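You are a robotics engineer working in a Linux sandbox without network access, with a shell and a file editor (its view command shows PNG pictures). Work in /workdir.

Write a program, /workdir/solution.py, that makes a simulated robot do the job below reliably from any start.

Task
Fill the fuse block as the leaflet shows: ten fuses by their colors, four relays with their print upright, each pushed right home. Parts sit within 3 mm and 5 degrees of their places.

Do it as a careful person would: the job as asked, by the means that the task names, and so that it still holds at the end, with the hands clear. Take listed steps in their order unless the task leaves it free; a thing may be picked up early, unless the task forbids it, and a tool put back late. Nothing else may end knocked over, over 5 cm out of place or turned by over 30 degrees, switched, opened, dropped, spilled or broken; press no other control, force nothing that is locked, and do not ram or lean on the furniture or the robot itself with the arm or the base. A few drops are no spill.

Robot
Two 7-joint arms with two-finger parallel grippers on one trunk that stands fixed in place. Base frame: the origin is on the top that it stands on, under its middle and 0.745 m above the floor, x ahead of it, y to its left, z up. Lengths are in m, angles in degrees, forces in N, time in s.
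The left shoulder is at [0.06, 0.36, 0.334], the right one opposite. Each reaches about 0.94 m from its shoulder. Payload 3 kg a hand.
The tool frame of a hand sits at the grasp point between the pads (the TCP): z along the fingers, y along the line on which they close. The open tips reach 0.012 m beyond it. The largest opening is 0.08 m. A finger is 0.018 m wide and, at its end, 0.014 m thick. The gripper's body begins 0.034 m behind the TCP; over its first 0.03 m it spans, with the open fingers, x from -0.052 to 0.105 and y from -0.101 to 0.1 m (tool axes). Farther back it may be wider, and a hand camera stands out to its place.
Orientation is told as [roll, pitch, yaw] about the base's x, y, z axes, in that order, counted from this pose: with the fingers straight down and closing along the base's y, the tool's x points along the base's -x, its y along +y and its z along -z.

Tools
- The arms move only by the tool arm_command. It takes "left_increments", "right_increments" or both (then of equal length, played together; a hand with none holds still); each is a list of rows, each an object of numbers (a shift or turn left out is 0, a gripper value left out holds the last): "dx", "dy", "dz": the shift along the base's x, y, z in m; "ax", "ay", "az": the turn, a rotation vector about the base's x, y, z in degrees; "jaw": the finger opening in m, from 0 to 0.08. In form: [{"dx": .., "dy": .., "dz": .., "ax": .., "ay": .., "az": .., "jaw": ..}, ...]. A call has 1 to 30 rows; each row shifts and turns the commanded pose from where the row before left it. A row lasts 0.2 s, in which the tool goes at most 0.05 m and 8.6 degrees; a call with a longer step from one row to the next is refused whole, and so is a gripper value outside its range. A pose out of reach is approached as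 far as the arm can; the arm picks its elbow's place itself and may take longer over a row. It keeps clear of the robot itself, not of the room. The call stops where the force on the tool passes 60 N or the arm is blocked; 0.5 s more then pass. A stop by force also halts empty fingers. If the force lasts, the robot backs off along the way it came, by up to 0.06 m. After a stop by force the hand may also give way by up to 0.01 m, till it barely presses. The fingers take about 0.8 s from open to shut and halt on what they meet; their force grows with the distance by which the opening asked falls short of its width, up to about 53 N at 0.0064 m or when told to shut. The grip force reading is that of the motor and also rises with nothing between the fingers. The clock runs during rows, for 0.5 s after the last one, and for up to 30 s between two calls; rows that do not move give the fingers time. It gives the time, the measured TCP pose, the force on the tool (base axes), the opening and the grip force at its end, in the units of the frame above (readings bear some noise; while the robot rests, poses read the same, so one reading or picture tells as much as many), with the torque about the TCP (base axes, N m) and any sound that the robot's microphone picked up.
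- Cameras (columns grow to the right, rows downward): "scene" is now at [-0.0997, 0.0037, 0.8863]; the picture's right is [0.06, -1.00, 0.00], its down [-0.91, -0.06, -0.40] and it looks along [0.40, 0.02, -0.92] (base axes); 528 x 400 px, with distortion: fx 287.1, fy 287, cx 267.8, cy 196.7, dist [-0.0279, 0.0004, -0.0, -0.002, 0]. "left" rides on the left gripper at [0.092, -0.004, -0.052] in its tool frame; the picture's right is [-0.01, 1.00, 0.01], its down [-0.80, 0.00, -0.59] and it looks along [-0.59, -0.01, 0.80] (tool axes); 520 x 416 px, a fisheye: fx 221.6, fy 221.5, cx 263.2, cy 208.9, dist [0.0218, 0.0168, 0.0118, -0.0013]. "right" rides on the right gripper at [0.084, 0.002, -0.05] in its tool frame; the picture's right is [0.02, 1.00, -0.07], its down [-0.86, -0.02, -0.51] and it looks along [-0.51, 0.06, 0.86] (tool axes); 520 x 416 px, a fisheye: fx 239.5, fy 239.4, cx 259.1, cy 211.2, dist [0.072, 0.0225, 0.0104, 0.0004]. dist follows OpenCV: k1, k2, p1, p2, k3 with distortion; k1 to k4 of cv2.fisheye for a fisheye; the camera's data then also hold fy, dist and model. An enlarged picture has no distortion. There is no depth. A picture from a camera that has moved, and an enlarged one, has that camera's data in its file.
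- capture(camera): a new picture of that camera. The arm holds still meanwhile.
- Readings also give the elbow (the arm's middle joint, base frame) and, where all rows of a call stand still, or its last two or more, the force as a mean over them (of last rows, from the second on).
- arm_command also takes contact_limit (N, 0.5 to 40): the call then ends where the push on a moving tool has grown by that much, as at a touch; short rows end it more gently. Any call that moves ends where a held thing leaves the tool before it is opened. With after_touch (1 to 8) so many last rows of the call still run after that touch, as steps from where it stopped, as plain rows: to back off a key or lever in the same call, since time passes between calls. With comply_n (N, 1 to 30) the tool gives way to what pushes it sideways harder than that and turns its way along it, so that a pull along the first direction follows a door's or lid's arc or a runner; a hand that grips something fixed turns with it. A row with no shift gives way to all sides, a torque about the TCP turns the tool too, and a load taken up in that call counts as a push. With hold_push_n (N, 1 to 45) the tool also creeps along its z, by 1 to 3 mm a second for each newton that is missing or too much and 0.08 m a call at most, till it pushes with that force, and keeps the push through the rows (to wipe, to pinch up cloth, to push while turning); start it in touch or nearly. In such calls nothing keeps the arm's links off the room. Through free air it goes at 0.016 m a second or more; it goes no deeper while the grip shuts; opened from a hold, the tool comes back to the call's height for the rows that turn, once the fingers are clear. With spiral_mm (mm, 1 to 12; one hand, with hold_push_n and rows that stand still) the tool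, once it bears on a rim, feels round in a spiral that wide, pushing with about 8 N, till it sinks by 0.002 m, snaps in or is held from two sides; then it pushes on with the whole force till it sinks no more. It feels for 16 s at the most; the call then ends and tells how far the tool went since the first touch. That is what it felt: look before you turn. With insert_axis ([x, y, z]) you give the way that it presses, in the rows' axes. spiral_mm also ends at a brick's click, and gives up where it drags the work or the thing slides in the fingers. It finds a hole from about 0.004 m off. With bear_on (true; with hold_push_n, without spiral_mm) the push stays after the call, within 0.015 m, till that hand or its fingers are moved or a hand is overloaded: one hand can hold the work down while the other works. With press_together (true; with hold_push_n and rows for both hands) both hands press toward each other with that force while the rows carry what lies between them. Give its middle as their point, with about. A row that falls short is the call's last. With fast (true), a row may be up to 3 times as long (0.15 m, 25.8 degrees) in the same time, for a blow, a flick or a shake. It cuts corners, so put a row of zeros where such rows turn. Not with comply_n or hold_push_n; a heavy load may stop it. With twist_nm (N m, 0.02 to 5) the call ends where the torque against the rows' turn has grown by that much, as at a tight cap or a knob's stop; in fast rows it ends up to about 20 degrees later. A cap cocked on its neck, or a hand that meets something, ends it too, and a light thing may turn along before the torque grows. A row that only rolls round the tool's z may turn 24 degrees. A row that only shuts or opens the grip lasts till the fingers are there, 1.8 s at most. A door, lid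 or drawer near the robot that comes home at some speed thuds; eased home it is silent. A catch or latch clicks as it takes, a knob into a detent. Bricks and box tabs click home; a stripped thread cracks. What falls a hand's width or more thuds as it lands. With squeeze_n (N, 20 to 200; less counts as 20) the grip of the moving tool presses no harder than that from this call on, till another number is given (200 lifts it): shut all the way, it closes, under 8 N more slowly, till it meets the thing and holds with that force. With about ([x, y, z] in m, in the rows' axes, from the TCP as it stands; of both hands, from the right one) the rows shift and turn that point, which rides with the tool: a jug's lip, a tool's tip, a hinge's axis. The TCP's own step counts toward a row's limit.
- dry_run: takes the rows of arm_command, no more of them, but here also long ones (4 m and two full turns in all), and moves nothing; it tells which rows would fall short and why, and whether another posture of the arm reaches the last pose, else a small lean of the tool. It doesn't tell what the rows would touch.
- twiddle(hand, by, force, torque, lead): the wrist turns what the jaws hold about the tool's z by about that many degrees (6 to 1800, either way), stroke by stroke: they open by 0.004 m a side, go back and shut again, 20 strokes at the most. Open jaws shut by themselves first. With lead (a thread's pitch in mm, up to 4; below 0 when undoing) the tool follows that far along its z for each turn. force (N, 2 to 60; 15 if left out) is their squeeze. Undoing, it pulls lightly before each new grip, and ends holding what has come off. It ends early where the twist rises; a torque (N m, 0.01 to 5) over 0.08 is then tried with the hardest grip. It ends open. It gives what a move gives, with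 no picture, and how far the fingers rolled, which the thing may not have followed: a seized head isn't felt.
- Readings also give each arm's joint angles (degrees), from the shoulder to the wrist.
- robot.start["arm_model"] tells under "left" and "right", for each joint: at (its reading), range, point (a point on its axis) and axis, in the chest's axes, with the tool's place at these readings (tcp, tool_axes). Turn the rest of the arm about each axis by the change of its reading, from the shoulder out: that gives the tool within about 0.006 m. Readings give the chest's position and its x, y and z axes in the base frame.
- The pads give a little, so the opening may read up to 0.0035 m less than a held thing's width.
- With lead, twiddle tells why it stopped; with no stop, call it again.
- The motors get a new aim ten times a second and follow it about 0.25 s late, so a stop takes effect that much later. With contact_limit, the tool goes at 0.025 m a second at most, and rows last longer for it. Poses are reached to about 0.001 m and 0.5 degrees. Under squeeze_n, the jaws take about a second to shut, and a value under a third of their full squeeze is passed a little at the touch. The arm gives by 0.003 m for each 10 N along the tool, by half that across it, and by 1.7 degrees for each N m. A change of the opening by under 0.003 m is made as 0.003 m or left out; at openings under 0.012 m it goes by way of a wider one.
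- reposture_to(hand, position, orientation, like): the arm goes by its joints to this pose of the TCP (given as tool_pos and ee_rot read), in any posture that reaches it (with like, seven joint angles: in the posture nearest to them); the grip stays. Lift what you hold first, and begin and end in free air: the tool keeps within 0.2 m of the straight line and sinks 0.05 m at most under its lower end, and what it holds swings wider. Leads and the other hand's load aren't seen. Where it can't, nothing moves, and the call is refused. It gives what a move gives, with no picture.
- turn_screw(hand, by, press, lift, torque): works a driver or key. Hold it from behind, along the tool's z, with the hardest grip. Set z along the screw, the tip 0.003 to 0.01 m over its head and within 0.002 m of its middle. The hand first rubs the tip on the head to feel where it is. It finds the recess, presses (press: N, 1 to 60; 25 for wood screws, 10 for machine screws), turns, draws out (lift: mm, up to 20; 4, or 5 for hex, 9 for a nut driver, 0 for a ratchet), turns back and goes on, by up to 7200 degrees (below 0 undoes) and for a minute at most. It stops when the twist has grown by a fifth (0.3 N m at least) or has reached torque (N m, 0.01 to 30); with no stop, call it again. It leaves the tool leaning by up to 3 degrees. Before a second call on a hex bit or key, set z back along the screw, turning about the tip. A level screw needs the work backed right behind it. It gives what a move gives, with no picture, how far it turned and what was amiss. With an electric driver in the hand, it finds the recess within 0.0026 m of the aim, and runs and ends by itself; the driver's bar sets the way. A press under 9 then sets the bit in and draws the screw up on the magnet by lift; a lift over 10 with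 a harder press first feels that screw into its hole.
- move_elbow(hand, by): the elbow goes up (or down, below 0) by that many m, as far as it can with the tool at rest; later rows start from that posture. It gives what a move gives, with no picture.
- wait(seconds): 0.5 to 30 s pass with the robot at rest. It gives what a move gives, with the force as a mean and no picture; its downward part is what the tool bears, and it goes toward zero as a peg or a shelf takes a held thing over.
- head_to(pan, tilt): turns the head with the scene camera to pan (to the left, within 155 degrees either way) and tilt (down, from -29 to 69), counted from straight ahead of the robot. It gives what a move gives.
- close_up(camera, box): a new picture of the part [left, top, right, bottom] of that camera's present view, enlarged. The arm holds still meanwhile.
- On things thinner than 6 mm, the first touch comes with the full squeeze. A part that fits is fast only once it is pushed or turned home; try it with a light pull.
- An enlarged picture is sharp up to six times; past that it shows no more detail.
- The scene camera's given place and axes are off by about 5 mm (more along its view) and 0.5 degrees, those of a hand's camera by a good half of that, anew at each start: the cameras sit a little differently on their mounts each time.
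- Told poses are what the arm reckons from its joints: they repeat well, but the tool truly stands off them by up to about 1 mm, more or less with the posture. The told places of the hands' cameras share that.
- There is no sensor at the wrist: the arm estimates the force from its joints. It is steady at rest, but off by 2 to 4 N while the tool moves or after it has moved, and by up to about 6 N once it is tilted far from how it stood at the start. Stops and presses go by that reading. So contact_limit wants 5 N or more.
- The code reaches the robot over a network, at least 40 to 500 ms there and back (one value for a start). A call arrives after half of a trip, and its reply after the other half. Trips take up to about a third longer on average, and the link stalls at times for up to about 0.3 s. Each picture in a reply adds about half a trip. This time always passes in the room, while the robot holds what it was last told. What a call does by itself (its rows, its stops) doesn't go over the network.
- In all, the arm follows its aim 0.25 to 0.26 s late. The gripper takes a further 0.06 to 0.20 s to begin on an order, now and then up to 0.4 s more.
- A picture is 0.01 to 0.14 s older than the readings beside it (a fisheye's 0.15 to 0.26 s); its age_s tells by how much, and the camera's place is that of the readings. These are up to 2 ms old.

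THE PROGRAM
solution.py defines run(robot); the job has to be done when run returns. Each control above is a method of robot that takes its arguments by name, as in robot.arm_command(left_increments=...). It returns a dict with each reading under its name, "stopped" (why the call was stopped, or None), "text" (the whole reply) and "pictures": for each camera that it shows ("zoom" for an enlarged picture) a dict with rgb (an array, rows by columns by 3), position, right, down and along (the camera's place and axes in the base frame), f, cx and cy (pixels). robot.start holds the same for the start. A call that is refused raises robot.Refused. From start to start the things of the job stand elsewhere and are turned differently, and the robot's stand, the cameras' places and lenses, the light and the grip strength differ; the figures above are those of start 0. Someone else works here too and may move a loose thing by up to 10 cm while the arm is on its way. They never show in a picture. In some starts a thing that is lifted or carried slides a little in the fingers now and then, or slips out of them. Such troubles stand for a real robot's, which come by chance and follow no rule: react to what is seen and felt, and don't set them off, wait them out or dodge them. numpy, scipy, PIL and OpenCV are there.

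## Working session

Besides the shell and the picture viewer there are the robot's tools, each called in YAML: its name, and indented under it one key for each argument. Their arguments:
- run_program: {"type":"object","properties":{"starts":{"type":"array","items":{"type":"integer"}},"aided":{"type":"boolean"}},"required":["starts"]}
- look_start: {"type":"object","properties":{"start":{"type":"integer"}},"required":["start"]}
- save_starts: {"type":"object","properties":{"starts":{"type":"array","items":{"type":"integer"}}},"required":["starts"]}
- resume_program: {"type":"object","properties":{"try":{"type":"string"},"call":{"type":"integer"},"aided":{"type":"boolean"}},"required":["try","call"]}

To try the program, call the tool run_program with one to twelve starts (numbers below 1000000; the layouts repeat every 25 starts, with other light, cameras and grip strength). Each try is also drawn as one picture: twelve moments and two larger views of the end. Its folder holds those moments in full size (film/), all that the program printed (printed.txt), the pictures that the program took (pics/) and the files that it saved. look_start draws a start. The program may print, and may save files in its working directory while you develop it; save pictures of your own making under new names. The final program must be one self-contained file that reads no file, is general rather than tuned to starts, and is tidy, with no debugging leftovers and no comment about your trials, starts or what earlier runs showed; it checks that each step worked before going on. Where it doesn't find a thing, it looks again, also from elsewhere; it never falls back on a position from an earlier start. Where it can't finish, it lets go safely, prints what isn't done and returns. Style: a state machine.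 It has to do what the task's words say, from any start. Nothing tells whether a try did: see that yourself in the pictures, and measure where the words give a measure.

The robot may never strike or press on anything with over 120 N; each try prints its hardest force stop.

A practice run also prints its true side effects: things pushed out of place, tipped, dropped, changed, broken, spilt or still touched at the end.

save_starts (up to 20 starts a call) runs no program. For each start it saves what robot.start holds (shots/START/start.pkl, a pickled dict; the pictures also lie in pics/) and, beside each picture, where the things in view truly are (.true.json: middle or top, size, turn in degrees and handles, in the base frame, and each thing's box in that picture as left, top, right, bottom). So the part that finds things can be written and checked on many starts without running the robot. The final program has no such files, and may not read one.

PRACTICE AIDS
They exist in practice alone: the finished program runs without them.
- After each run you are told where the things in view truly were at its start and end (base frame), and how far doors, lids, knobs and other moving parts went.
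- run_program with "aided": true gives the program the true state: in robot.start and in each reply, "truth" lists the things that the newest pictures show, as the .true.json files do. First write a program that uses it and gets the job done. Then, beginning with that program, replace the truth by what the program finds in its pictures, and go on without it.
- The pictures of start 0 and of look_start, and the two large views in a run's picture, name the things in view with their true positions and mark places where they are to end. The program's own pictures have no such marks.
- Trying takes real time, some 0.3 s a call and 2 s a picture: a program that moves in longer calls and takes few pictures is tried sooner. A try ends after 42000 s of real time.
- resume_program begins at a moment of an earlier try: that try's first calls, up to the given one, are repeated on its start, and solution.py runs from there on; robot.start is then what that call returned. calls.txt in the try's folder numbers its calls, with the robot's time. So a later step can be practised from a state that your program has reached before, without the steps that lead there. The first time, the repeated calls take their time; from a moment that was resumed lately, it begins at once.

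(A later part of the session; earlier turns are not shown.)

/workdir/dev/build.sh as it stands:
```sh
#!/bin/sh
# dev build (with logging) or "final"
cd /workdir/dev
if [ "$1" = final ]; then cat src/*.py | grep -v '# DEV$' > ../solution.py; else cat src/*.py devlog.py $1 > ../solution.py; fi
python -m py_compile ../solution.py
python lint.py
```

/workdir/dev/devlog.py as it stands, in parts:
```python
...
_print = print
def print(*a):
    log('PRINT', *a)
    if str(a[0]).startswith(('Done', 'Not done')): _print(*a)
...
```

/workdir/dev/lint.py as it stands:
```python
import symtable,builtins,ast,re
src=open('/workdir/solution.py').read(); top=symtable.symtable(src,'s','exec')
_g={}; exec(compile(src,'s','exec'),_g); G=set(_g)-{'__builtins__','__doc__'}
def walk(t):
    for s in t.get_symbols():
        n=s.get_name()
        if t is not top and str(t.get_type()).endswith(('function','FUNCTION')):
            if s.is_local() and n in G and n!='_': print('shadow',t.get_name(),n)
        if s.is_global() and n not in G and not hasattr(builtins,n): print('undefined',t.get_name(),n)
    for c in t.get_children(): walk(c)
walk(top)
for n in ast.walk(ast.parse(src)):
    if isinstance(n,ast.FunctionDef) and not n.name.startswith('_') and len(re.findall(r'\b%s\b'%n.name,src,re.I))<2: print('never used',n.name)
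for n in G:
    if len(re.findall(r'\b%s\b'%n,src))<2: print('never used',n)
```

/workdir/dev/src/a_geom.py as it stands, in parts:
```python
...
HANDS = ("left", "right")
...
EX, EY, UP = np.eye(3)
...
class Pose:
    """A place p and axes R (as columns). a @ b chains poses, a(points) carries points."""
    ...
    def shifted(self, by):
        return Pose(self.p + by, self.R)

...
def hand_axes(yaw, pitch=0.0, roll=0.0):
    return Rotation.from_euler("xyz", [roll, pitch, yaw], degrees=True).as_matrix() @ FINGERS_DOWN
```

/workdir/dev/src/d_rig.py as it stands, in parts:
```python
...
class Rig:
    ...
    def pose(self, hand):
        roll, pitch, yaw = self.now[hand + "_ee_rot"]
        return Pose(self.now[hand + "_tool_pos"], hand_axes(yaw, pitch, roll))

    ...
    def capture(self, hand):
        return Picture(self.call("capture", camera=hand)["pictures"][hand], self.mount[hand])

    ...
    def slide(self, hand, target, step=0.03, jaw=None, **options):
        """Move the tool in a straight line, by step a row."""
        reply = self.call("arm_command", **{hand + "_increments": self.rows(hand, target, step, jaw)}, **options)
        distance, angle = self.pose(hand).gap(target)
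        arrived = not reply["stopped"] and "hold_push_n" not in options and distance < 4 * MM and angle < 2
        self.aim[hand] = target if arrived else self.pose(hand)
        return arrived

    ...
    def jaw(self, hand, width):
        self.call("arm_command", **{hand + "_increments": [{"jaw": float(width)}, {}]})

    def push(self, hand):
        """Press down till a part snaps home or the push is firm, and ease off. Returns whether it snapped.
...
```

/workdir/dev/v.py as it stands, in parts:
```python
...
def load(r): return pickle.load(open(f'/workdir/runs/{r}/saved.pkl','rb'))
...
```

View /workdir/dev/t.png

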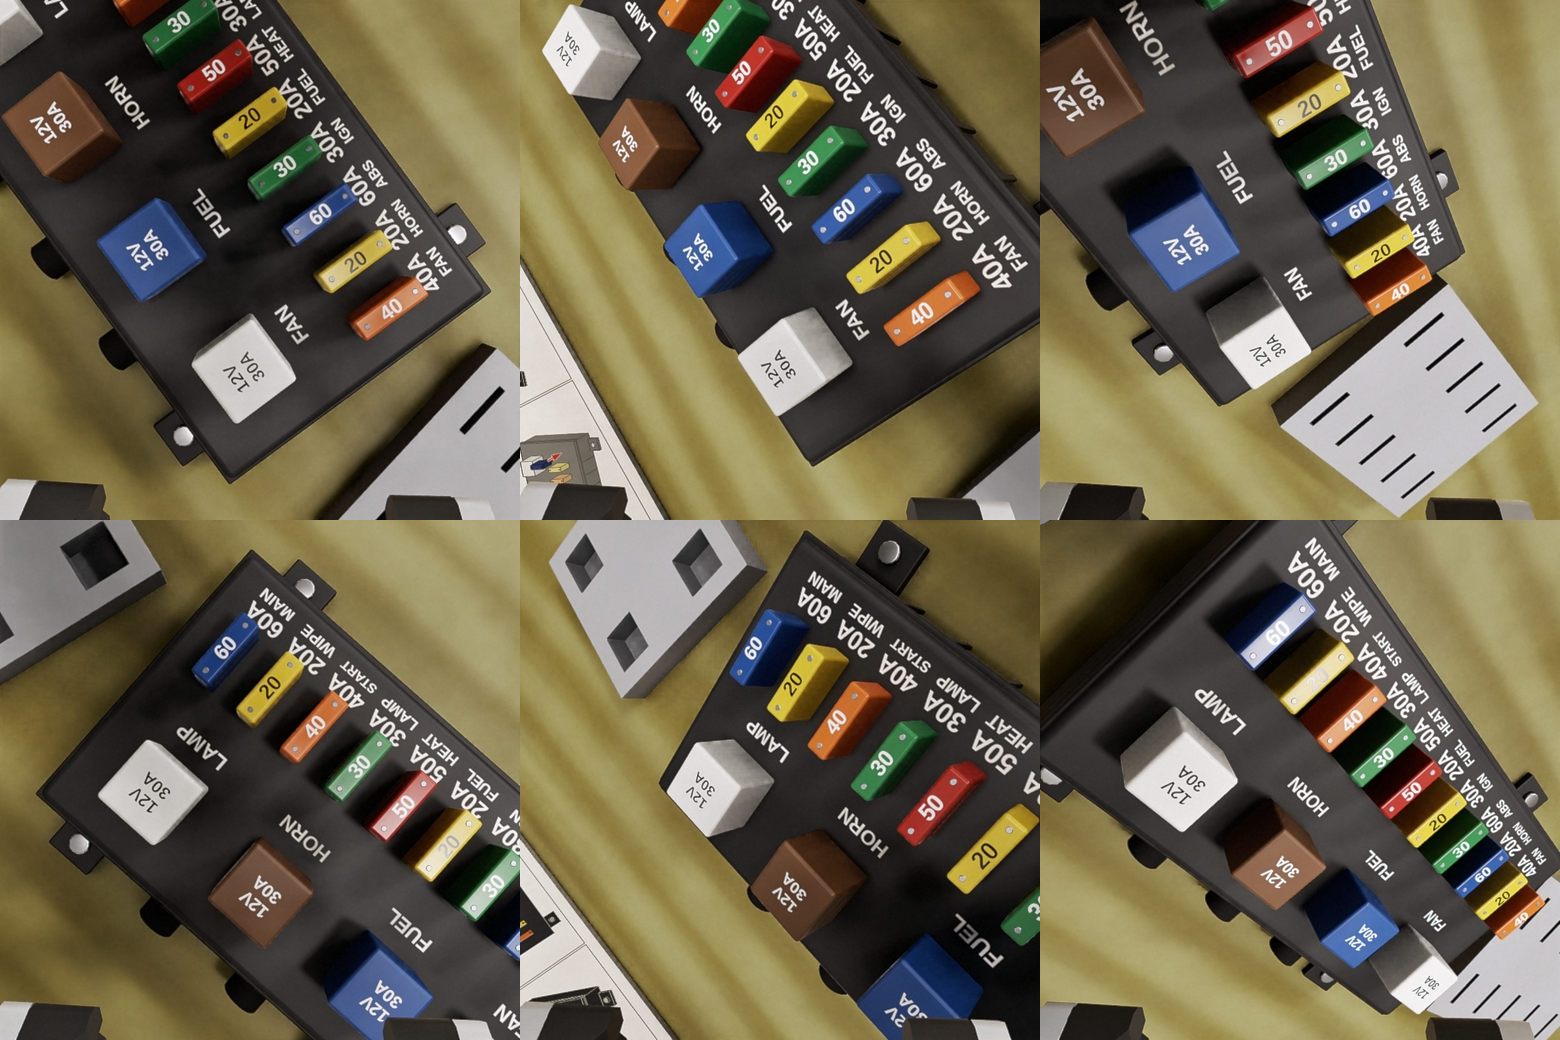

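```bash
cd /workdir/dev; cat > tilt.py <<'E'
import pickle,glob,sys
for r in sys.argv[1:]:
    fs=sorted(glob.glob(f'/workdir/runs/{r}/p[0-9]*.pkl'))[-6:]; T={}
    for f in fs:
        for t in pickle.load(open(f,'rb'))['truth'] or []:
            if t['name'] in('cube relay','maxi fuse'): T[(t['name'],round(t['centre'][1],2))]=t
    print(r,*['%s%d/%d'%(k[0][5],t['tilt'],1000*t['centre'][2]) for k,t in sorted(T.items())])
E
python tilt.py $(ls ../runs | grep -E "^(014|019|023)"); grep -E "went" ../runs/023_start1*/log.txt | cut -c26-250 | sed 's/| stopped in row 1//; s/it sank and bears again, or is held from two sides/SANK/'
```

```text
014_start0 r0/43 r2/44 r1/43 r0/43 f0/40 f0/40 f1/41 f1/40 f0/40 f0/40 f0/40 f0/40 f1/40 f0/40
014_start7 r0/24 r2/45 r0/45 r1/45 f0/42 f1/42 f0/42 f0/42 f0/42 f0/42 f0/42 f0/42 f0/42 f90/4
019_start11 r2/38 r2/38 r1/38 r2/38 f0/35 f0/35 f0/35 f0/38 f0/35 f1/35 f0/35 f1/35 f1/35 f1/35
019_start2 r0/37 r0/37 r180/12 r90/5 f90/-4 f0/34 f0/13 f0/13 f90/-4 f90/-4 f90/-4 f90/-4
019_start6 r0/38 r0/38 r0/38 r2/39 f0/35 f1/35 f0/35 f1/35 f1/35 f0/35 f0/35 f1/35 f0/35 f1/35
023_start102 r1/37 r1/37 r0/37 r1/37 f0/34 f0/34 f0/34 f0/34 f1/34 f0/34 f0/34 f0/34 f0/34 f0/34
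023_start109 r0/41 r3/43 r2/42 r2/42 f0/39 f0/39 f0/39 f0/39 f0/39 f0/39 f0/39 f0/39 f0/39 f0/39
txt:   #227 454.5 arm_c r [0.3505, -0.4178, 0.0558] [0.3, -0.5, -1.4] 0.0257 [0.0, 0.5, 1.2] [-94, -36, 106, 164, 86, 35, -67]  the right went: [-0.0004, 0.0001, -0.0082] | heard: snap  (right hand): it sank
txt:   #245 494.7 arm_c r [0.3499, -0.4702, 0.0516] [-0.3, -0.2, 88.7] 0.0257 [-1.4, 1.1, 4.9] [-67, 10, 32, 166, -49, 6, -74]  the right went: [0.0, 0.0004, -0.0075] | heard: snap  (right hand): it sank and
txt:   #334 689.3 arm_c r [0.3533, -0.5248, 0.06] [0.7, 2.2, -1.6] 0.0257 [1.4, 1.3, 1.2] [-37, 6, 6, 164, -6, 10, -22]  the right went: [0.0004, -0.001, -0.0043]  (right hand): it sank and bears again, or i
txt:   #397 824.1 arm_c r [0.3498, -0.5776, 0.0545] [1.4, 0.6, -1.0] 0.0257 [-1.4, 1.5, 4.4] [-42, 10, 5, 160, 0, 10, -36]  the right went: [0.0003, -0.0009, -0.0084] | heard: snap  (right hand): it sank and
txt:   #454 943.8 arm_c r [0.2957, -0.4237, 0.0522] [-0.1, -0.3, -91.4] 0.0269 [0.0, -0.4, 4.0] [-46, 17, 46, 159, 122, -15, -33]  the right went: [-0.0003, -0.0006, -0.01] | heard: snap  (right hand): it sa
txt:   #606 1279.0 arm_c r [0.2949, -0.4857, 0.0519] [-0.6, 1.0, -91.5] 0.0269 [0.2, 1.3, 3.7] [-64, 22, 47, 153, 126, -19, -55]  the right went: [-0.0001, -0.0001, -0.0094] | heard: snap  (right hand): it s
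txt:   #638 1355.7 arm_c r [0.288, -0.5673, 0.0651] [-0.4, 0.9, 89.4] 0.0269 [-1.2, -0.8, 0.2] [-94, 5, 42, 169, -35, 6, -106]  the right went: [-0.0054, -0.0002, 0.0012]
txt:   #654 1410.5 arm_c r [0.2934, -0.5711, 0.0502] [-0.3, 10.7, -91.8] 0.0269 [-0.5, 2.1, 5.3] [-34, 7, -5, 163, 30, 17, 22]  the right went: [-0.0001, -0.0009, -0.0093] | heard: snap  (right hand): it san
txt:   #689 1481.5 arm_c r [0.2953, -0.4661, 0.0527] [-0.7, -0.5, -91.7] 0.0269 [0.7, 0.2, 6.5] [-57, 20, 47, 156, 123, -18, -44]  the right went: [0.0001, -0.0008, -0.0095] | heard: snap  (right hand): it s
txt:   #746 1594.1 arm_c r [0.2936, -0.5269, 0.0524] [-0.5, -0.3, 88.6] 0.0269 [-0.4, 1.4, 4.3] [-115, -42, 106, 165, 90, 41, -182]  the right went: [0.0, 0.0002, -0.008] | heard: snap  (right hand): it sank
txt:   #764 1635.5 arm_c l [0.296, -0.4022, 0.0497] [0.0, -14.2, -90.9] 0.0269 [0.5, -1.1, 3.1] [40, 77, 53, 64, -60, 50, 3]  the left went: [0.0006, -0.0005, -0.0115] | heard: snap  (left hand): it sank and
txt:   #796 1696.8 arm_c r [0.2939, -0.5475, 0.0519] [-0.1, 0.8, 88.5] 0.0269 [-1.0, 1.0, 7.4] [-134, -23, 116, 164, 78, 20, -181]  the right went: [-0.0004, -0.0004, -0.0121] | heard: snap  (right hand): it
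txt:   #812 1730.2 arm_c r [0.2947, -0.5082, 0.0539] [1.1, -15.5, 88.4] 0.0269 [-0.2, 2.3, 0.4] [-62, 4, 29, 168, 32, 19, -153]  the right went: [-0.0002, -0.0009, -0.0083]  (right hand): it sank and bears a
txt:   #881 1865.0 arm_c r [0.2955, -0.4428, 0.052] [-0.2, 0.5, 88.8] 0.0269 [-1.2, -1.2, 5.6] [14, 18, -47, 158, -122, -15, 2]  the right went: [0.0001, 0.0007, -0.0088] | heard: snap  (right hand): it sank
txt:   #899 1900.9 arm_c r [0.2929, -0.5903, 0.0496] [0.3, 11.1, -91.4] 0.0269 [-1.1, 0.4, 6.6] [-37, 9, -5, 161, 29, 19, 19]  the right went: [-0.0006, -0.0007, -0.0099] | heard: snap  (right hand): it sank
txt:   #237 428.9 arm_c r [0.3477, -0.0177, 0.064] [-1.3, 1.4, -2.3] 0.0275 [-1.5, -2.4, 0.5] [50, 16, 0, 145, 1, 19, 50]  the right went: [0.0008, 0.0004, -0.0074] | heard: snap  (right hand): it sank and b
txt:   #270 490.6 arm_c r [0.346, -0.0749, 0.0616] [-0.4, 2.3, -3.2] 0.0275 [-0.7, -1.4, 1.4] [51, 12, -5, 153, 9, 16, 40]  the right went: [0.0006, 0.0004, -0.0079] | heard: snap  (right hand): it sank and 
txt:   #333 599.0 arm_c l [0.3459, -0.1329, 0.0616] [1.9, 3.2, -3.2] 0.0275 [-0.3, 1.3, 3.3] [65, 30, -5, 119, 8, 33, 50]  the left went: [0.0022, -0.0003, -0.0103] | heard: snap  (left hand): it sank and be
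txt:   #392 709.2 arm_c r [0.339, -0.1876, 0.0574] [0.0, -0.2, 86.9] 0.0275 [0.8, -1.9, 0.6] [44, 7, -9, 167, 12, 5, -64]  the right went: [0.0003, 0.0005, -0.0084] | heard: snap  (right hand): it sank and b
txt:   #423 759.0 arm_c l [0.2883, -0.0231, 0.0587] [0.0, 1.1, -93.1] 0.0286 [-0.5, -0.4, 1.9] [58, 17, 0, 146, -2, 17, -31]  the left went: [-0.0002, -0.0003, -0.0086] | heard: snap  (left hand): it sank an
txt:   #439 789.5 arm_c l [0.285, -0.0895, 0.054] [-0.3, -0.8, -92.8] 0.0289 [-0.8, 0.0, 2.0] [61, 23, 1, 136, 0, 19, -29]  the left went: [-0.0001, -0.0004, -0.0063] | heard: snap  (left hand): it sank and 
txt:   #455 817.7 arm_c l [0.2806, -0.1798, 0.055] [0.0, 11.8, -93.1] 0.0289 [-1.2, -0.3, 3.2] [68, 35, 0, 110, -7, 45, -18]  the left went: [-0.0001, -0.0014, -0.0081] | heard: snap  (left hand): it sank an
txt:   #471 845.9 arm_c l [0.2861, -0.0675, 0.0539] [0.1, -0.6, -93.0] 0.0289 [-1.3, -0.1, 3.3] [61, 21, 1, 139, 0, 18, -30]  the left went: [-0.0002, -0.0012, -0.0087] | heard: snap  (left hand): it sank an
txt:   #504 903.3 arm_c l [0.2826, -0.1343, 0.0575] [0.1, 0.6, -93.1] 0.0286 [-0.9, -0.1, 4.1] [63, 27, 1, 127, -2, 25, -25]  the left went: [-0.0002, -0.0003, -0.0061] | heard: snap  (left hand): it sank an
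txt:   #543 970.6 arm_c r [0.2892, -0.0002, 0.0532] [-0.1, -1.0, 87.3] 0.0289 [-0.2, -0.8, 0.8] [55, 16, 1, 150, 0, 12, -30]  the right went: [0.0, 0.0008, -0.006] | heard: snap  (right hand): it sank and be
txt:   #573 1019.5 arm_c l [0.2817, -0.1572, 0.0578] [-0.1, 1.3, -93.2] 0.0286 [0.6, 0.4, 2.0] [65, 29, 1, 122, -2, 28, -24]  the left went: [-0.0004, -0.0007, -0.0079] | heard: snap  (left hand): it sank an
txt:   #606 1076.3 arm_c l [0.284, -0.1127, 0.0578] [0.1, 1.2, -92.9] 0.0286 [-1.6, 0.0, 4.0] [63, 25, 0, 131, -2, 24, -26]  the left went: [0.0004, -0.0003, -0.0121] | heard: snap  (left hand): it sank and 
txt:   #639 1135.5 arm_c l [0.2873, -0.0459, 0.0584] [0.0, -0.4, -93.3] 0.0286 [-0.4, -0.5, 2.0] [59, 19, 1, 143, 0, 17, -32]  the left went: [-0.0002, -0.0009, -0.0086] | heard: snap  (left hand): it sank a
txt:   #691 1223.4 arm_c l [0.2797, -0.2017, 0.0583] [-0.1, 0.2, -92.9] 0.0286 [-1.0, -0.8, 2.5] [67, 34, 1, 114, -1, 31, -23]  the left went: [-0.0001, -0.0008, -0.006] | heard: snap  (left hand): it sank a
```

```bash
cd /workdir/dev; cat x_probe.py; sed -n '/^33[0-5]/p' ../runs/023_start109/calls.txt | cut -c1-200; head -3 ../runs/023_start109/calls.txt | cut -c1-200; grep -A24 "#334 689" ../runs/023_start102/log.txt | cut -c1-200;  grep -B12 -A42 "#638 1355" ../runs/023_start102/log.txt | cut -c1-250
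```

```text
def run(robot):
    job = Job(robot); job.find_leaflets(); rig = job.rig
    out = []; rnd = np.random.default_rng(1)
    def rows(a, b, n):
        ch = np.r_[b.p - a.p, rotvec(b.R @ a.R.T)] / n
        return [dict(zip(("dx", "dy", "dz", "ax", "ay", "az"), ch.tolist()))] * n
    for name, hand, centre, far, near, azs, home, n in (
            ('other', 'left', [0.06, -0.36, 0], 0.27, 0.10, (-35, 80), [0.33, -0.2, 0.15], 260),
            ('mast', 'left', [0, 0, 0], 0.2, 0.03, (-30, 70), [0.25, 0.05, 0.15], 200),
            ('mast', 'right', [0, 0, 0], 0.2, 0.03, (-70, 40), [0.25, -0.05, 0.15], 100),
            ('own', 'right', [0.06, -0.36, 0], 0.28, 0.10, (-40, 70), [0.36, -0.33, 0.15], 240)):
        rig.park(OTHER[hand])
        rig.travel(hand, Pose(home, hand_axes(-SIDE[hand] * (110 if name != 'own' else 45))))
        for _ in range(n):
            way = turn(UP, rnd.uniform(*azs)) @ EX
            lean = rnd.choice([0, 12, 27, 42]) if name != 'own' else rnd.choice([12, 27, 42, 50])
            yaw = -SIDE[hand] * ((110 if name != 'own' else 45) + rnd.uniform(-150, 150))
            R = max((hand_axes(yaw, s * lean) for s in (1, -1)), key=lambda R: -R[:, 2] @ way)
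            z = rnd.choice([0.012, 0.03, 0.11])
            a, b = Pose(centre + far * way + z * UP, R), Pose(centre + near * way + z * UP, R)
            try:
                t = robot.dry_run(**{hand + '_increments': rows(rig.aim[hand], a, 4) + rows(a, b, 26)})['text']
            except robot.Refused as e:
                t = 'REFUSED ' + str(e)
            out.append(dict(name=name, hand=hand, a=a.p, b=b.p, R=R, text=t, lean=lean, yaw=yaw))
        pickle.dump(out, open('probe.pkl', 'wb'))
330 591.6 s arm_command
331 591.8 s close_up
332 594.3 s arm_command
333 599.0 s arm_command
334 600.3 s arm_command
335 601.9 s arm_command
1 1.4 s arm_command
2 2.9 s arm_command
3 4.6 s arm_command
   #334 689.3 arm_c r [0.3533, -0.5248, 0.06] [0.7, 2.2, -1.6] 0.0257 [1.4, 1.3, 1.2] [-37, 6, 6, 164, -6, 10, -22]  the right went: [0.0004, -0.001, -0.0043] | stopped in row 1 (right hand): it sank 
   #335 690.8 arm_c r [0.3533, -0.5248, 0.06] [0.7, 2.2, -1.6] 0.0257 [-0.5, 2.4, 7.4] [-37, 6, 6, 164, -6, 10, -22]  
   #336 692.3 arm_c r [0.3534, -0.5248, 0.06] [0.8, 2.3, -1.6] 0.0257 [-2.1, 3.3, 13.8] [-37, 6, 6, 164, -6, 10, -22]  
   #337 693.8 arm_c r [0.3534, -0.5248, 0.06] [0.7, 2.2, -1.6] 0.0257 [0.1, 3.7, 18.9] [-37, 7, 6, 164, -6, 10, -22]  
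   #338 695.4 arm_c r [0.3533, -0.5248, 0.06] [0.6, 2.1, -1.6] 0.0257 [-0.3, 2.4, 24.2] [-37, 7, 6, 164, -6, 10, -22]  
   #339 696.9 arm_c r [0.3533, -0.5248, 0.0599] [0.6, 2.1, -1.6] 0.0257 [-1.4, 3.4, 30.1] [-37, 7, 6, 164, -7, 10, -22]  
   #340 698.4 arm_c r [0.3533, -0.5247, 0.0599] [0.5, 2.1, -1.6] 0.0257 [-1.2, 2.3, 35.4] [-37, 7, 6, 164, -7, 10, -21]  
   #341 700.0 arm_c r [0.3532, -0.5244, 0.056] [0.4, 1.9, -1.8] 0.0257 [-0.2, 1.8, 30.7] [-36, 7, 5, 164, -8, 9, -21]  heard: snap
   #342 701.5 arm_c r [0.3532, -0.5244, 0.0559] [0.3, 1.9, -1.7] 0.0257 [0.5, 1.5, 5.2] [-36, 7, 5, 164, -8, 9, -20]  
INSERTED True [-1.1 -0.7  0.4]
   #343 703.0 arm_c r [0.3532, -0.5243, 0.0559] [0.3, 1.9, -1.7] 0.0328 [0.7, 0.8, 2.3] [-36, 7, 5, 164, -8, 9, -20]  
   #344 705.1 arm_c r [0.3534, -0.5239, 0.1239] [0.3, 1.9, -1.7] 0.0328 [-0.4, -0.7, 0.3] [-36, -8, 7, 166, 1, 23, -28]  
== CHOOSE relay 3 from the left
PLAN relay 4 from the left  move right 5.4 [ 0.198 -0.57   0.005] [0. 0. 0.]
== PICK relay 4 from the left
   #345 708.6 repos r [0.3431, -0.6933, 0.1818] [-9.8, -29.5, -42.4] 0.0328 [-1.0, 0.3, 0.4] [-62, 0, 31, 156, 75, -15, -65] dq 16 
   #346 711.5 repos r [0.2031, -0.5768, 0.1241] [0.1, 0.1, -86.3] 0.0328 [-1.0, 0.3, 1.5] [-126, 15, 79, 152, 147, -28, -111] dq 3 
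   #347 713.1 arm_c r [0.1984, -0.5696, 0.1237] [0.1, 0.2, -86.2] 0.0386 [-0.5, -0.1, 0.0] [-129, 14, 82, 153, 148, -27, -113]  
   #348 close_up right [186, 94, 349, 256] wall 939 cpu 70
CONFIRM 0.57 0.56 [-0.2 -0.   0. ]
   #349 715.6 arm_c r [0.1978, -0.5694, 0.061] [0.1, 0.3, -86.3] 0.0386 [0.1, 0.2, 1.2] [-95, 18, 52, 157, 127, -18, -87]  
   #350 718.9 arm_c r [0.1981, -0.5693, 0.015] [0.1, 0.2, -85.7] 0.0386 [-0.6, 0.4, 1.6] [-51, 20, 12, 158, 116, -4, -71]  
   #351 720.4 arm_c r [0.198, -0.5695, 0.0153] [0.1, 0.2, -85.7] 0.0257 [-0.6, 0.4, 1.6] [-52, 20, 12, 158, 116, -4, -71]  
   #352 723.0 arm_c r [0.1984, -0.5691, 0.1236] [0.1, 0.2, -85.7] 0.0257 [-0.9, -1.8, -0.7] [-130, 15, 84, 154, 145, -28, -109]  
   #353 724.1 arm_c r [0.2026, -0.5768, 0.1232] [0.1, 0.2, -85.7] 0.0257 [-1.2, 0.4, 0.0] [-127, 17, 81, 153, 144, -29, -108]  
== INSERT fuse 9 from the left
   #630 1324.5 repos l [0.4997, 0.1472, 0.1427] [4.1, -15.1, -60.8] 0.0449 [0.1, -1.8, 2.0] [-33, 13, 54, 148, -19, 10, -23] dq 1 
   #631 1326.3 repos l [0.5215, 0.4032, 0.2031] [9.4, -3.4, -26.2] 0.0449 [0.0, -1.3, -0.5] [-39, -6, 35, 148, -6, 28, -24] dq 1 
   #632 1328.5 repos l [0.2993, 0.62, 0.3598] [-0.1, -0.3, 0.0] 0.0449 [0.2, -0.1, 1.0] [-38, -36, -8, 148, -5, 67, -42] dq 1 
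   #633 1332.2 repos r [0.2928, -0.5691, 0.1248] [0.0, -0.2, 89.0] 0.0269 [0.1, 0.9, -0.3] [-84, -17, 52, 170, 34, 25, -154] dq 5 
   #634 1333.4 arm_c r [0.293, -0.569, 0.1249] [0.0, -0.3, 89.0] 0.0269 [0.0, 1.2, -0.1] [-84, -17, 52, 169, 34, 25, -154]  
   #635 1334.9 arm_c r [0.293, -0.5691, 0.0947] [0.0, -0.3, 89.1] 0.0269 [1.0, 0.1, 0.8] [-91, -7, 57, 170, 25, 15, -148]  
   #636 close_up right [168, 181, 346, 352] wall 1709 cpu 145
  GRIP 0.85 [ 1.1 -0.3 -0.5] [-0.4 -0.8 -0.6] *
  GRIP 0.85 [ 0.9 -0.3 -0.4] [-0.4 -0.7  0. ] 
  GRIP 0.70 [ 1.  -0.2 -1. ] [-0.1 28.4 -0.4] 
   #637 1338.2 arm_c r [0.2936, -0.5677, 0.0659] [-0.3, 0.7, 88.4] 0.0269 [-0.1, 0.0, 1.1] [-98, 6, 46, 168, -36, 7, -104]  
   #638 1355.7 arm_c r [0.288, -0.5673, 0.0651] [-0.4, 0.9, 89.4] 0.0269 [-1.2, -0.8, 0.2] [-94, 5, 42, 169, -35, 6, -106]  the right went: [-0.0054, -0.0002, 0.0012]
INSERTED False [ -0.3   4.7 -13.1]
   #639 1357.5 arm_c r [0.2931, -0.5678, 0.0934] [-0.7, 0.6, 88.5] 0.0269 [-0.3, -0.4, -0.6] [-95, -7, 62, 170, 30, 13, -150]  
   #640 close_up right [167, 180, 346, 352] wall 1738 cpu 145
  GRIP 0.77 [-2.9  0.  -0.3] [-1.  -6.6 -0.2] 
  GRIP 0.81 [-2.6  0.3 -0.6] [ 0.1 -7.5  0.2] *
  GRIP 0.81 [-2.6  0.3 -0.6] [ 0.3 -7.4  0.3] 
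   #641 1360.8 arm_c r [0.2932, -0.5693, 0.0649] [-0.5, 8.1, 88.4] 0.0269 [-1.2, -0.2, 1.7] [-162, -7, 126, 173, 0, -2, -125]  
   #642 1373.7 arm_c r [0.293, -0.5684, 0.0633] [-0.1, 8.4, 88.5] 0.0269 [0.4, 0.3, 0.8] [-162, -8, 127, 172, 0, -2, -124]  right hand out of reach, approached as far as the arm can: row 1 (row 1: joint 1, 4 at its end (1 is at the shoulder); short b
INSERTED False [  1.1   0.1 -11.8]
   #643 1375.2 arm_c r [0.2926, -0.5691, 0.0916] [-0.4, 8.1, 88.5] 0.0269 [-0.8, 0.9, -1.2] [-104, -8, 73, 173, 19, 4, -138]  
   #644 close_up right [168, 186, 345, 355] wall 1761 cpu 145
  GRIP 0.76 [ 0.2 -0.2 -0.2] [ 0.3 -0.5 -0.2] 
  GRIP 0.76 [-0.1 -0.2  0. ] [ 0.5 -0.1  0. ] *
  GRIP 0.76 [-0.1 -0.2  0. ] [ 0.2 -0.2 -0.1] 
   #645 1378.3 arm_c r [0.2929, -0.5689, 0.0641] [0.0, 8.5, 88.6] 0.0269 [-0.9, -0.7, 1.0] [-161, -8, 125, 172, 2, -2, -125]  
   #646 1391.2 arm_c r [0.2933, -0.5688, 0.0624] [0.0, 8.4, 88.6] 0.0269 [-0.3, -0.3, 1.5] [-163, -8, 128, 172, 2, -2, -125]  right hand out of reach, approached as far as the arm can: row 1 (row 1: joint 1, 4 at its end (1 is at the shoulder); short
INSERTED False [  1.3  -0.2 -10.8]
PRINT INSERT: the fuse won't go into its seat
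TROUBLE INSERT the fuse won't go into its seat
== RECOVER fuse 9 from the left
   #647 1393.3 arm_c r [0.2929, -0.5692, 0.1243] [0.0, 8.4, 88.6] 0.0269 [-1.6, -0.1, -0.9] [-82, -19, 56, 173, 31, 15, -146]  
== INSERT fuse 9 from the left
   #648 1396.8 repos r [0.3064, -0.5664, 0.135] [0.3, -2.3, -1.4] 0.0269 [0.0, -0.1, 0.4] [-58, -15, 22, 170, 19, 22, -52] dq 2 
   #649 1400.1 repos r [0.2937, -0.5689, 0.1255] [0.3, 8.4, -91.5] 0.0269 [-0.5, 0.6, 0.3] [-36, -11, -6, 168, 10, 29, 38] dq 0 
   #650 1401.3 arm_c r [0.2938, -0.5689, 0.1256] [0.3, 8.4, -91.4] 0.0269 [-0.2, 0.9, 0.1] [-36, -11, -6, 168, 10, 29, 38]  
   #651 1402.9 arm_c r [0.2939, -0.569, 0.0929] [0.3, 8.4, -91.4] 0.0269 [-1.5, 1.3, 1.9] [-34, -3, -7, 167, 16, 22, 34]  
   #652 close_up right [168, 186, 345, 355] wall 1794 cpu 146
  GRIP 0.72 [ 0.5  0.1 -0. ] [-0.3 -0.8 -0. ] *
  GRIP 0.72 [ 0.9  0.1 -0.3] [-0.3 -1.2  0.1] 
  GRIP 0.71 [0.2 0.1 0.1] [-0.9 -0.3 -0.5] 
   #653 1406.1 arm_c r [0.2933, -0.57, 0.0654] [-0.3, 9.3, -91.6] 0.0269 [-0.4, -0.1, 1.7] [-33, 3, -6, 165, 24, 18, 27]  
   #654 1410.5 arm_c r [0.2934, -0.5711, 0.0502] [-0.3, 10.7, -91.8] 0.0269 [-0.5, 2.1, 5.3] [-34, 7, -5, 163, 30, 17, 22]  the right went: [-0.0001, -0.0009, -0.0093] | heard: snap | stopped in row 1 (right hand): it sank and bears again, or is held
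INSERTED True [-1.4  0.3  1. ]
   #655 1412.5 arm_c r [0.2934, -0.5711, 0.0501] [-0.2, 10.7, -91.8] 0.0339 [-1.0, 0.6, 1.1] [-34, 7, -4, 163, 30, 17, 22]  
   #656 1414.7 arm_c r [0.2931, -0.5713, 0.1258] [-0.2, 10.7, -91.8] 0.0339 [-1.6, 0.6, 0.2] [-36, -10, -8, 166, 11, 31, 37]  
== CHOOSE fuse 9 from the left
PLAN fuse 4 from the left  fit left 1.8 [ 0.227 -0.233 -0.005] [0. 0. 0.]
== PICK fuse 4 from the left
   #657 1418.0 repos r [0.3002, -0.6201, 0.3604] [0.0, 0.1, 0.1] 0.0339 [-0.7, 0.3, -1.1] [-56, -36, 8, 148, 5, 67, -52] dq 0 
   #658 1421.3 repos l [0.5382, 0.2756, 0.2796] [2.9, 1.5, -38.5] 0.0449 [-0.9, 0.0, 0.0] [11, -6, 0, 134, -4, 52, -25] dq 1 
   #659 1424.6 repos l [0.2745, -0.1788, 0.1245] [0.1, -0.2, -78.0] 0.0449 [-0.4, 1.2, 1.6] [61, 23, 7, 121, -4, 35, -6] dq 2 
   #660 1426.1 arm_c l [0.2256, -0.22, 0.1249] [0.2, -0.1, -78.0] 0.0398 [0.2, -0.7, 0.8] [66, 26, 8, 115, -6, 38, 0]  
```

```bash
cd /workdir/dev; cat > x_tilt.py <<'E'

class R2(Rig):
    def __init__(s, robot):
        s.robot = robot; s.now = robot.start; s.aim = {h: s.pose(h) for h in HANDS}
def run(robot):
    rig = R2(robot); h = 'left'
    def show(tag):
        T = robot.capture(camera=h)['truth']; p = rig.pose(h).p
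        t = min((t for t in T if t['name'] == 'cube relay'), key=lambda t: np.linalg.norm(t['centre'][:2] - p[:2]))
        _print(tag, t['centre'], t['tilt'], t['foot_top_z'], rig.now[h + '_tool_pos'], rig.now[h + '_ee_rot'], rig.now[h + '_ft_force'])
    show('held')
    rig.jaw(h, 0.04); show('open')
    rig.slide(h, Pose([0.342, -0.1316, 0.1], hand_axes(-3.1)), 0.01); rig.jaw(h, 0); show('up')
    rig.slide(h, Pose([0.342, -0.1316, 0.072], hand_axes(-3.1)), 0.004, contact_limit=9)
    rig.push(h); rig.slide(h, rig.aim[h].shifted(0.03 * UP)); show('pressed')
E
./build.sh x_tilt.py | grep -v "undefined top"
```

```text
(no output)
```

resume_program:
  try: "023_start109"
  call: 333
  aided: true

```text
start 109: the program ran to its end; ended at 628 s after 24 calls; force stops 0; side effects: none; picture: runs/024_start109/film.png
truly, at the start (base frame, m): maxi fuse middle [0.258, 0.23, -0.002], turned -131.0 degrees; maxi fuse middle [0.271, 0.146, 0.016], turned -172.0 degrees; maxi fuse middle [0.337, 0.155, 0.016], turned -172.0 degrees; maxi fuse middle [0.338, 0.044, -0.002], turned 6.0 degrees; maxi fuse middle [0.282, 0.07, 0.016], turned -172.0 degrees; maxi fuse middle [0.506, 0.112, -0.002], turned 130.0 degrees; maxi fuse middle [0.274, 0.121, 0.016], turned -172.0 degrees; maxi fuse middle [0.427, 0.158, -0.002], turned -117.0 degrees; maxi fuse middle [0.413, 0.069, -0.002], turned 93.0 degrees; maxi fuse middle [0.453, -0.011, -0.002], turned 112.0 degrees; cube relay middle [0.112, -0.199, 0.007], turned -81.0 degrees; cube relay middle [0.185, -0.306, 0.007], turned 95.0 degrees; cube relay middle [0.468, -0.244, 0.007], turned 167.0 degrees; cube relay middle [0.429, -0.333, 0.007], turned 135.0 degrees; leaflet middle [0.611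, -0.178, 0.122], turned -92.0 degrees; outlet nut middle [0.463, 0.276, -0.001], turned -45.0 degrees
truly, at the end (base frame, m): maxi fuse middle [0.258, 0.23, -0.002], turned -131.0 degrees; maxi fuse middle [0.271, 0.146, 0.016], turned -172.0 degrees; maxi fuse middle [0.337, 0.155, 0.016], turned -172.0 degrees; maxi fuse middle [0.195, 0.07, -0.002], turned -90.0 degrees; maxi fuse middle [0.282, 0.07, 0.016], turned -172.0 degrees; maxi fuse middle [0.506, 0.112, -0.002], turned 130.0 degrees; maxi fuse middle [0.274, 0.121, 0.016], turned -172.0 degrees; maxi fuse middle [0.427, 0.158, -0.002], turned -117.0 degrees; maxi fuse middle [0.413, 0.069, -0.002], turned 93.0 degrees; maxi fuse middle [0.453, -0.011, -0.002], turned 112.0 degrees; cube relay middle [0.342, -0.132, 0.041], turned -3.0 degrees; cube relay middle [0.347, -0.018, 0.042], turned -3.0 degrees; cube relay middle [0.468, -0.244, 0.007], turned 167.0 degrees; cube relay middle [0.345, -0.075, 0.042], turned -3.0 degrees; relay holder middle [0.298, -0.317, 0.002], turned -110.0 degrees; leaflet middle [0.611, -0.178, 0.122], turned -92.0 degrees
held [0.342, -0.132, 0.043] 3 [0.023, 0.062] [0.346, -0.133, 0.0614] [1.9, 3.2, -3.2] [-0.3, 1.3, 3.3]
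open [0.342, -0.132, 0.043] 3 [0.023, 0.062] [0.346, -0.1331, 0.0614] [1.9, 3.2, -3.2] [-0.5, 0.3, 2.6]
up [0.342, -0.132, 0.043] 3 [0.023, 0.062] [0.3423, -0.1317, 0.1005] [0.3, 0.3, -3.2] [-1.4, 0.3, -1.0]
pressed [0.342, -0.132, 0.041] 0 [0.023, 0.06] [0.3404, -0.1302, 0.1022] [-0.6, -0.8, -3.1] [-0.7, 0.4, -0.9]
```

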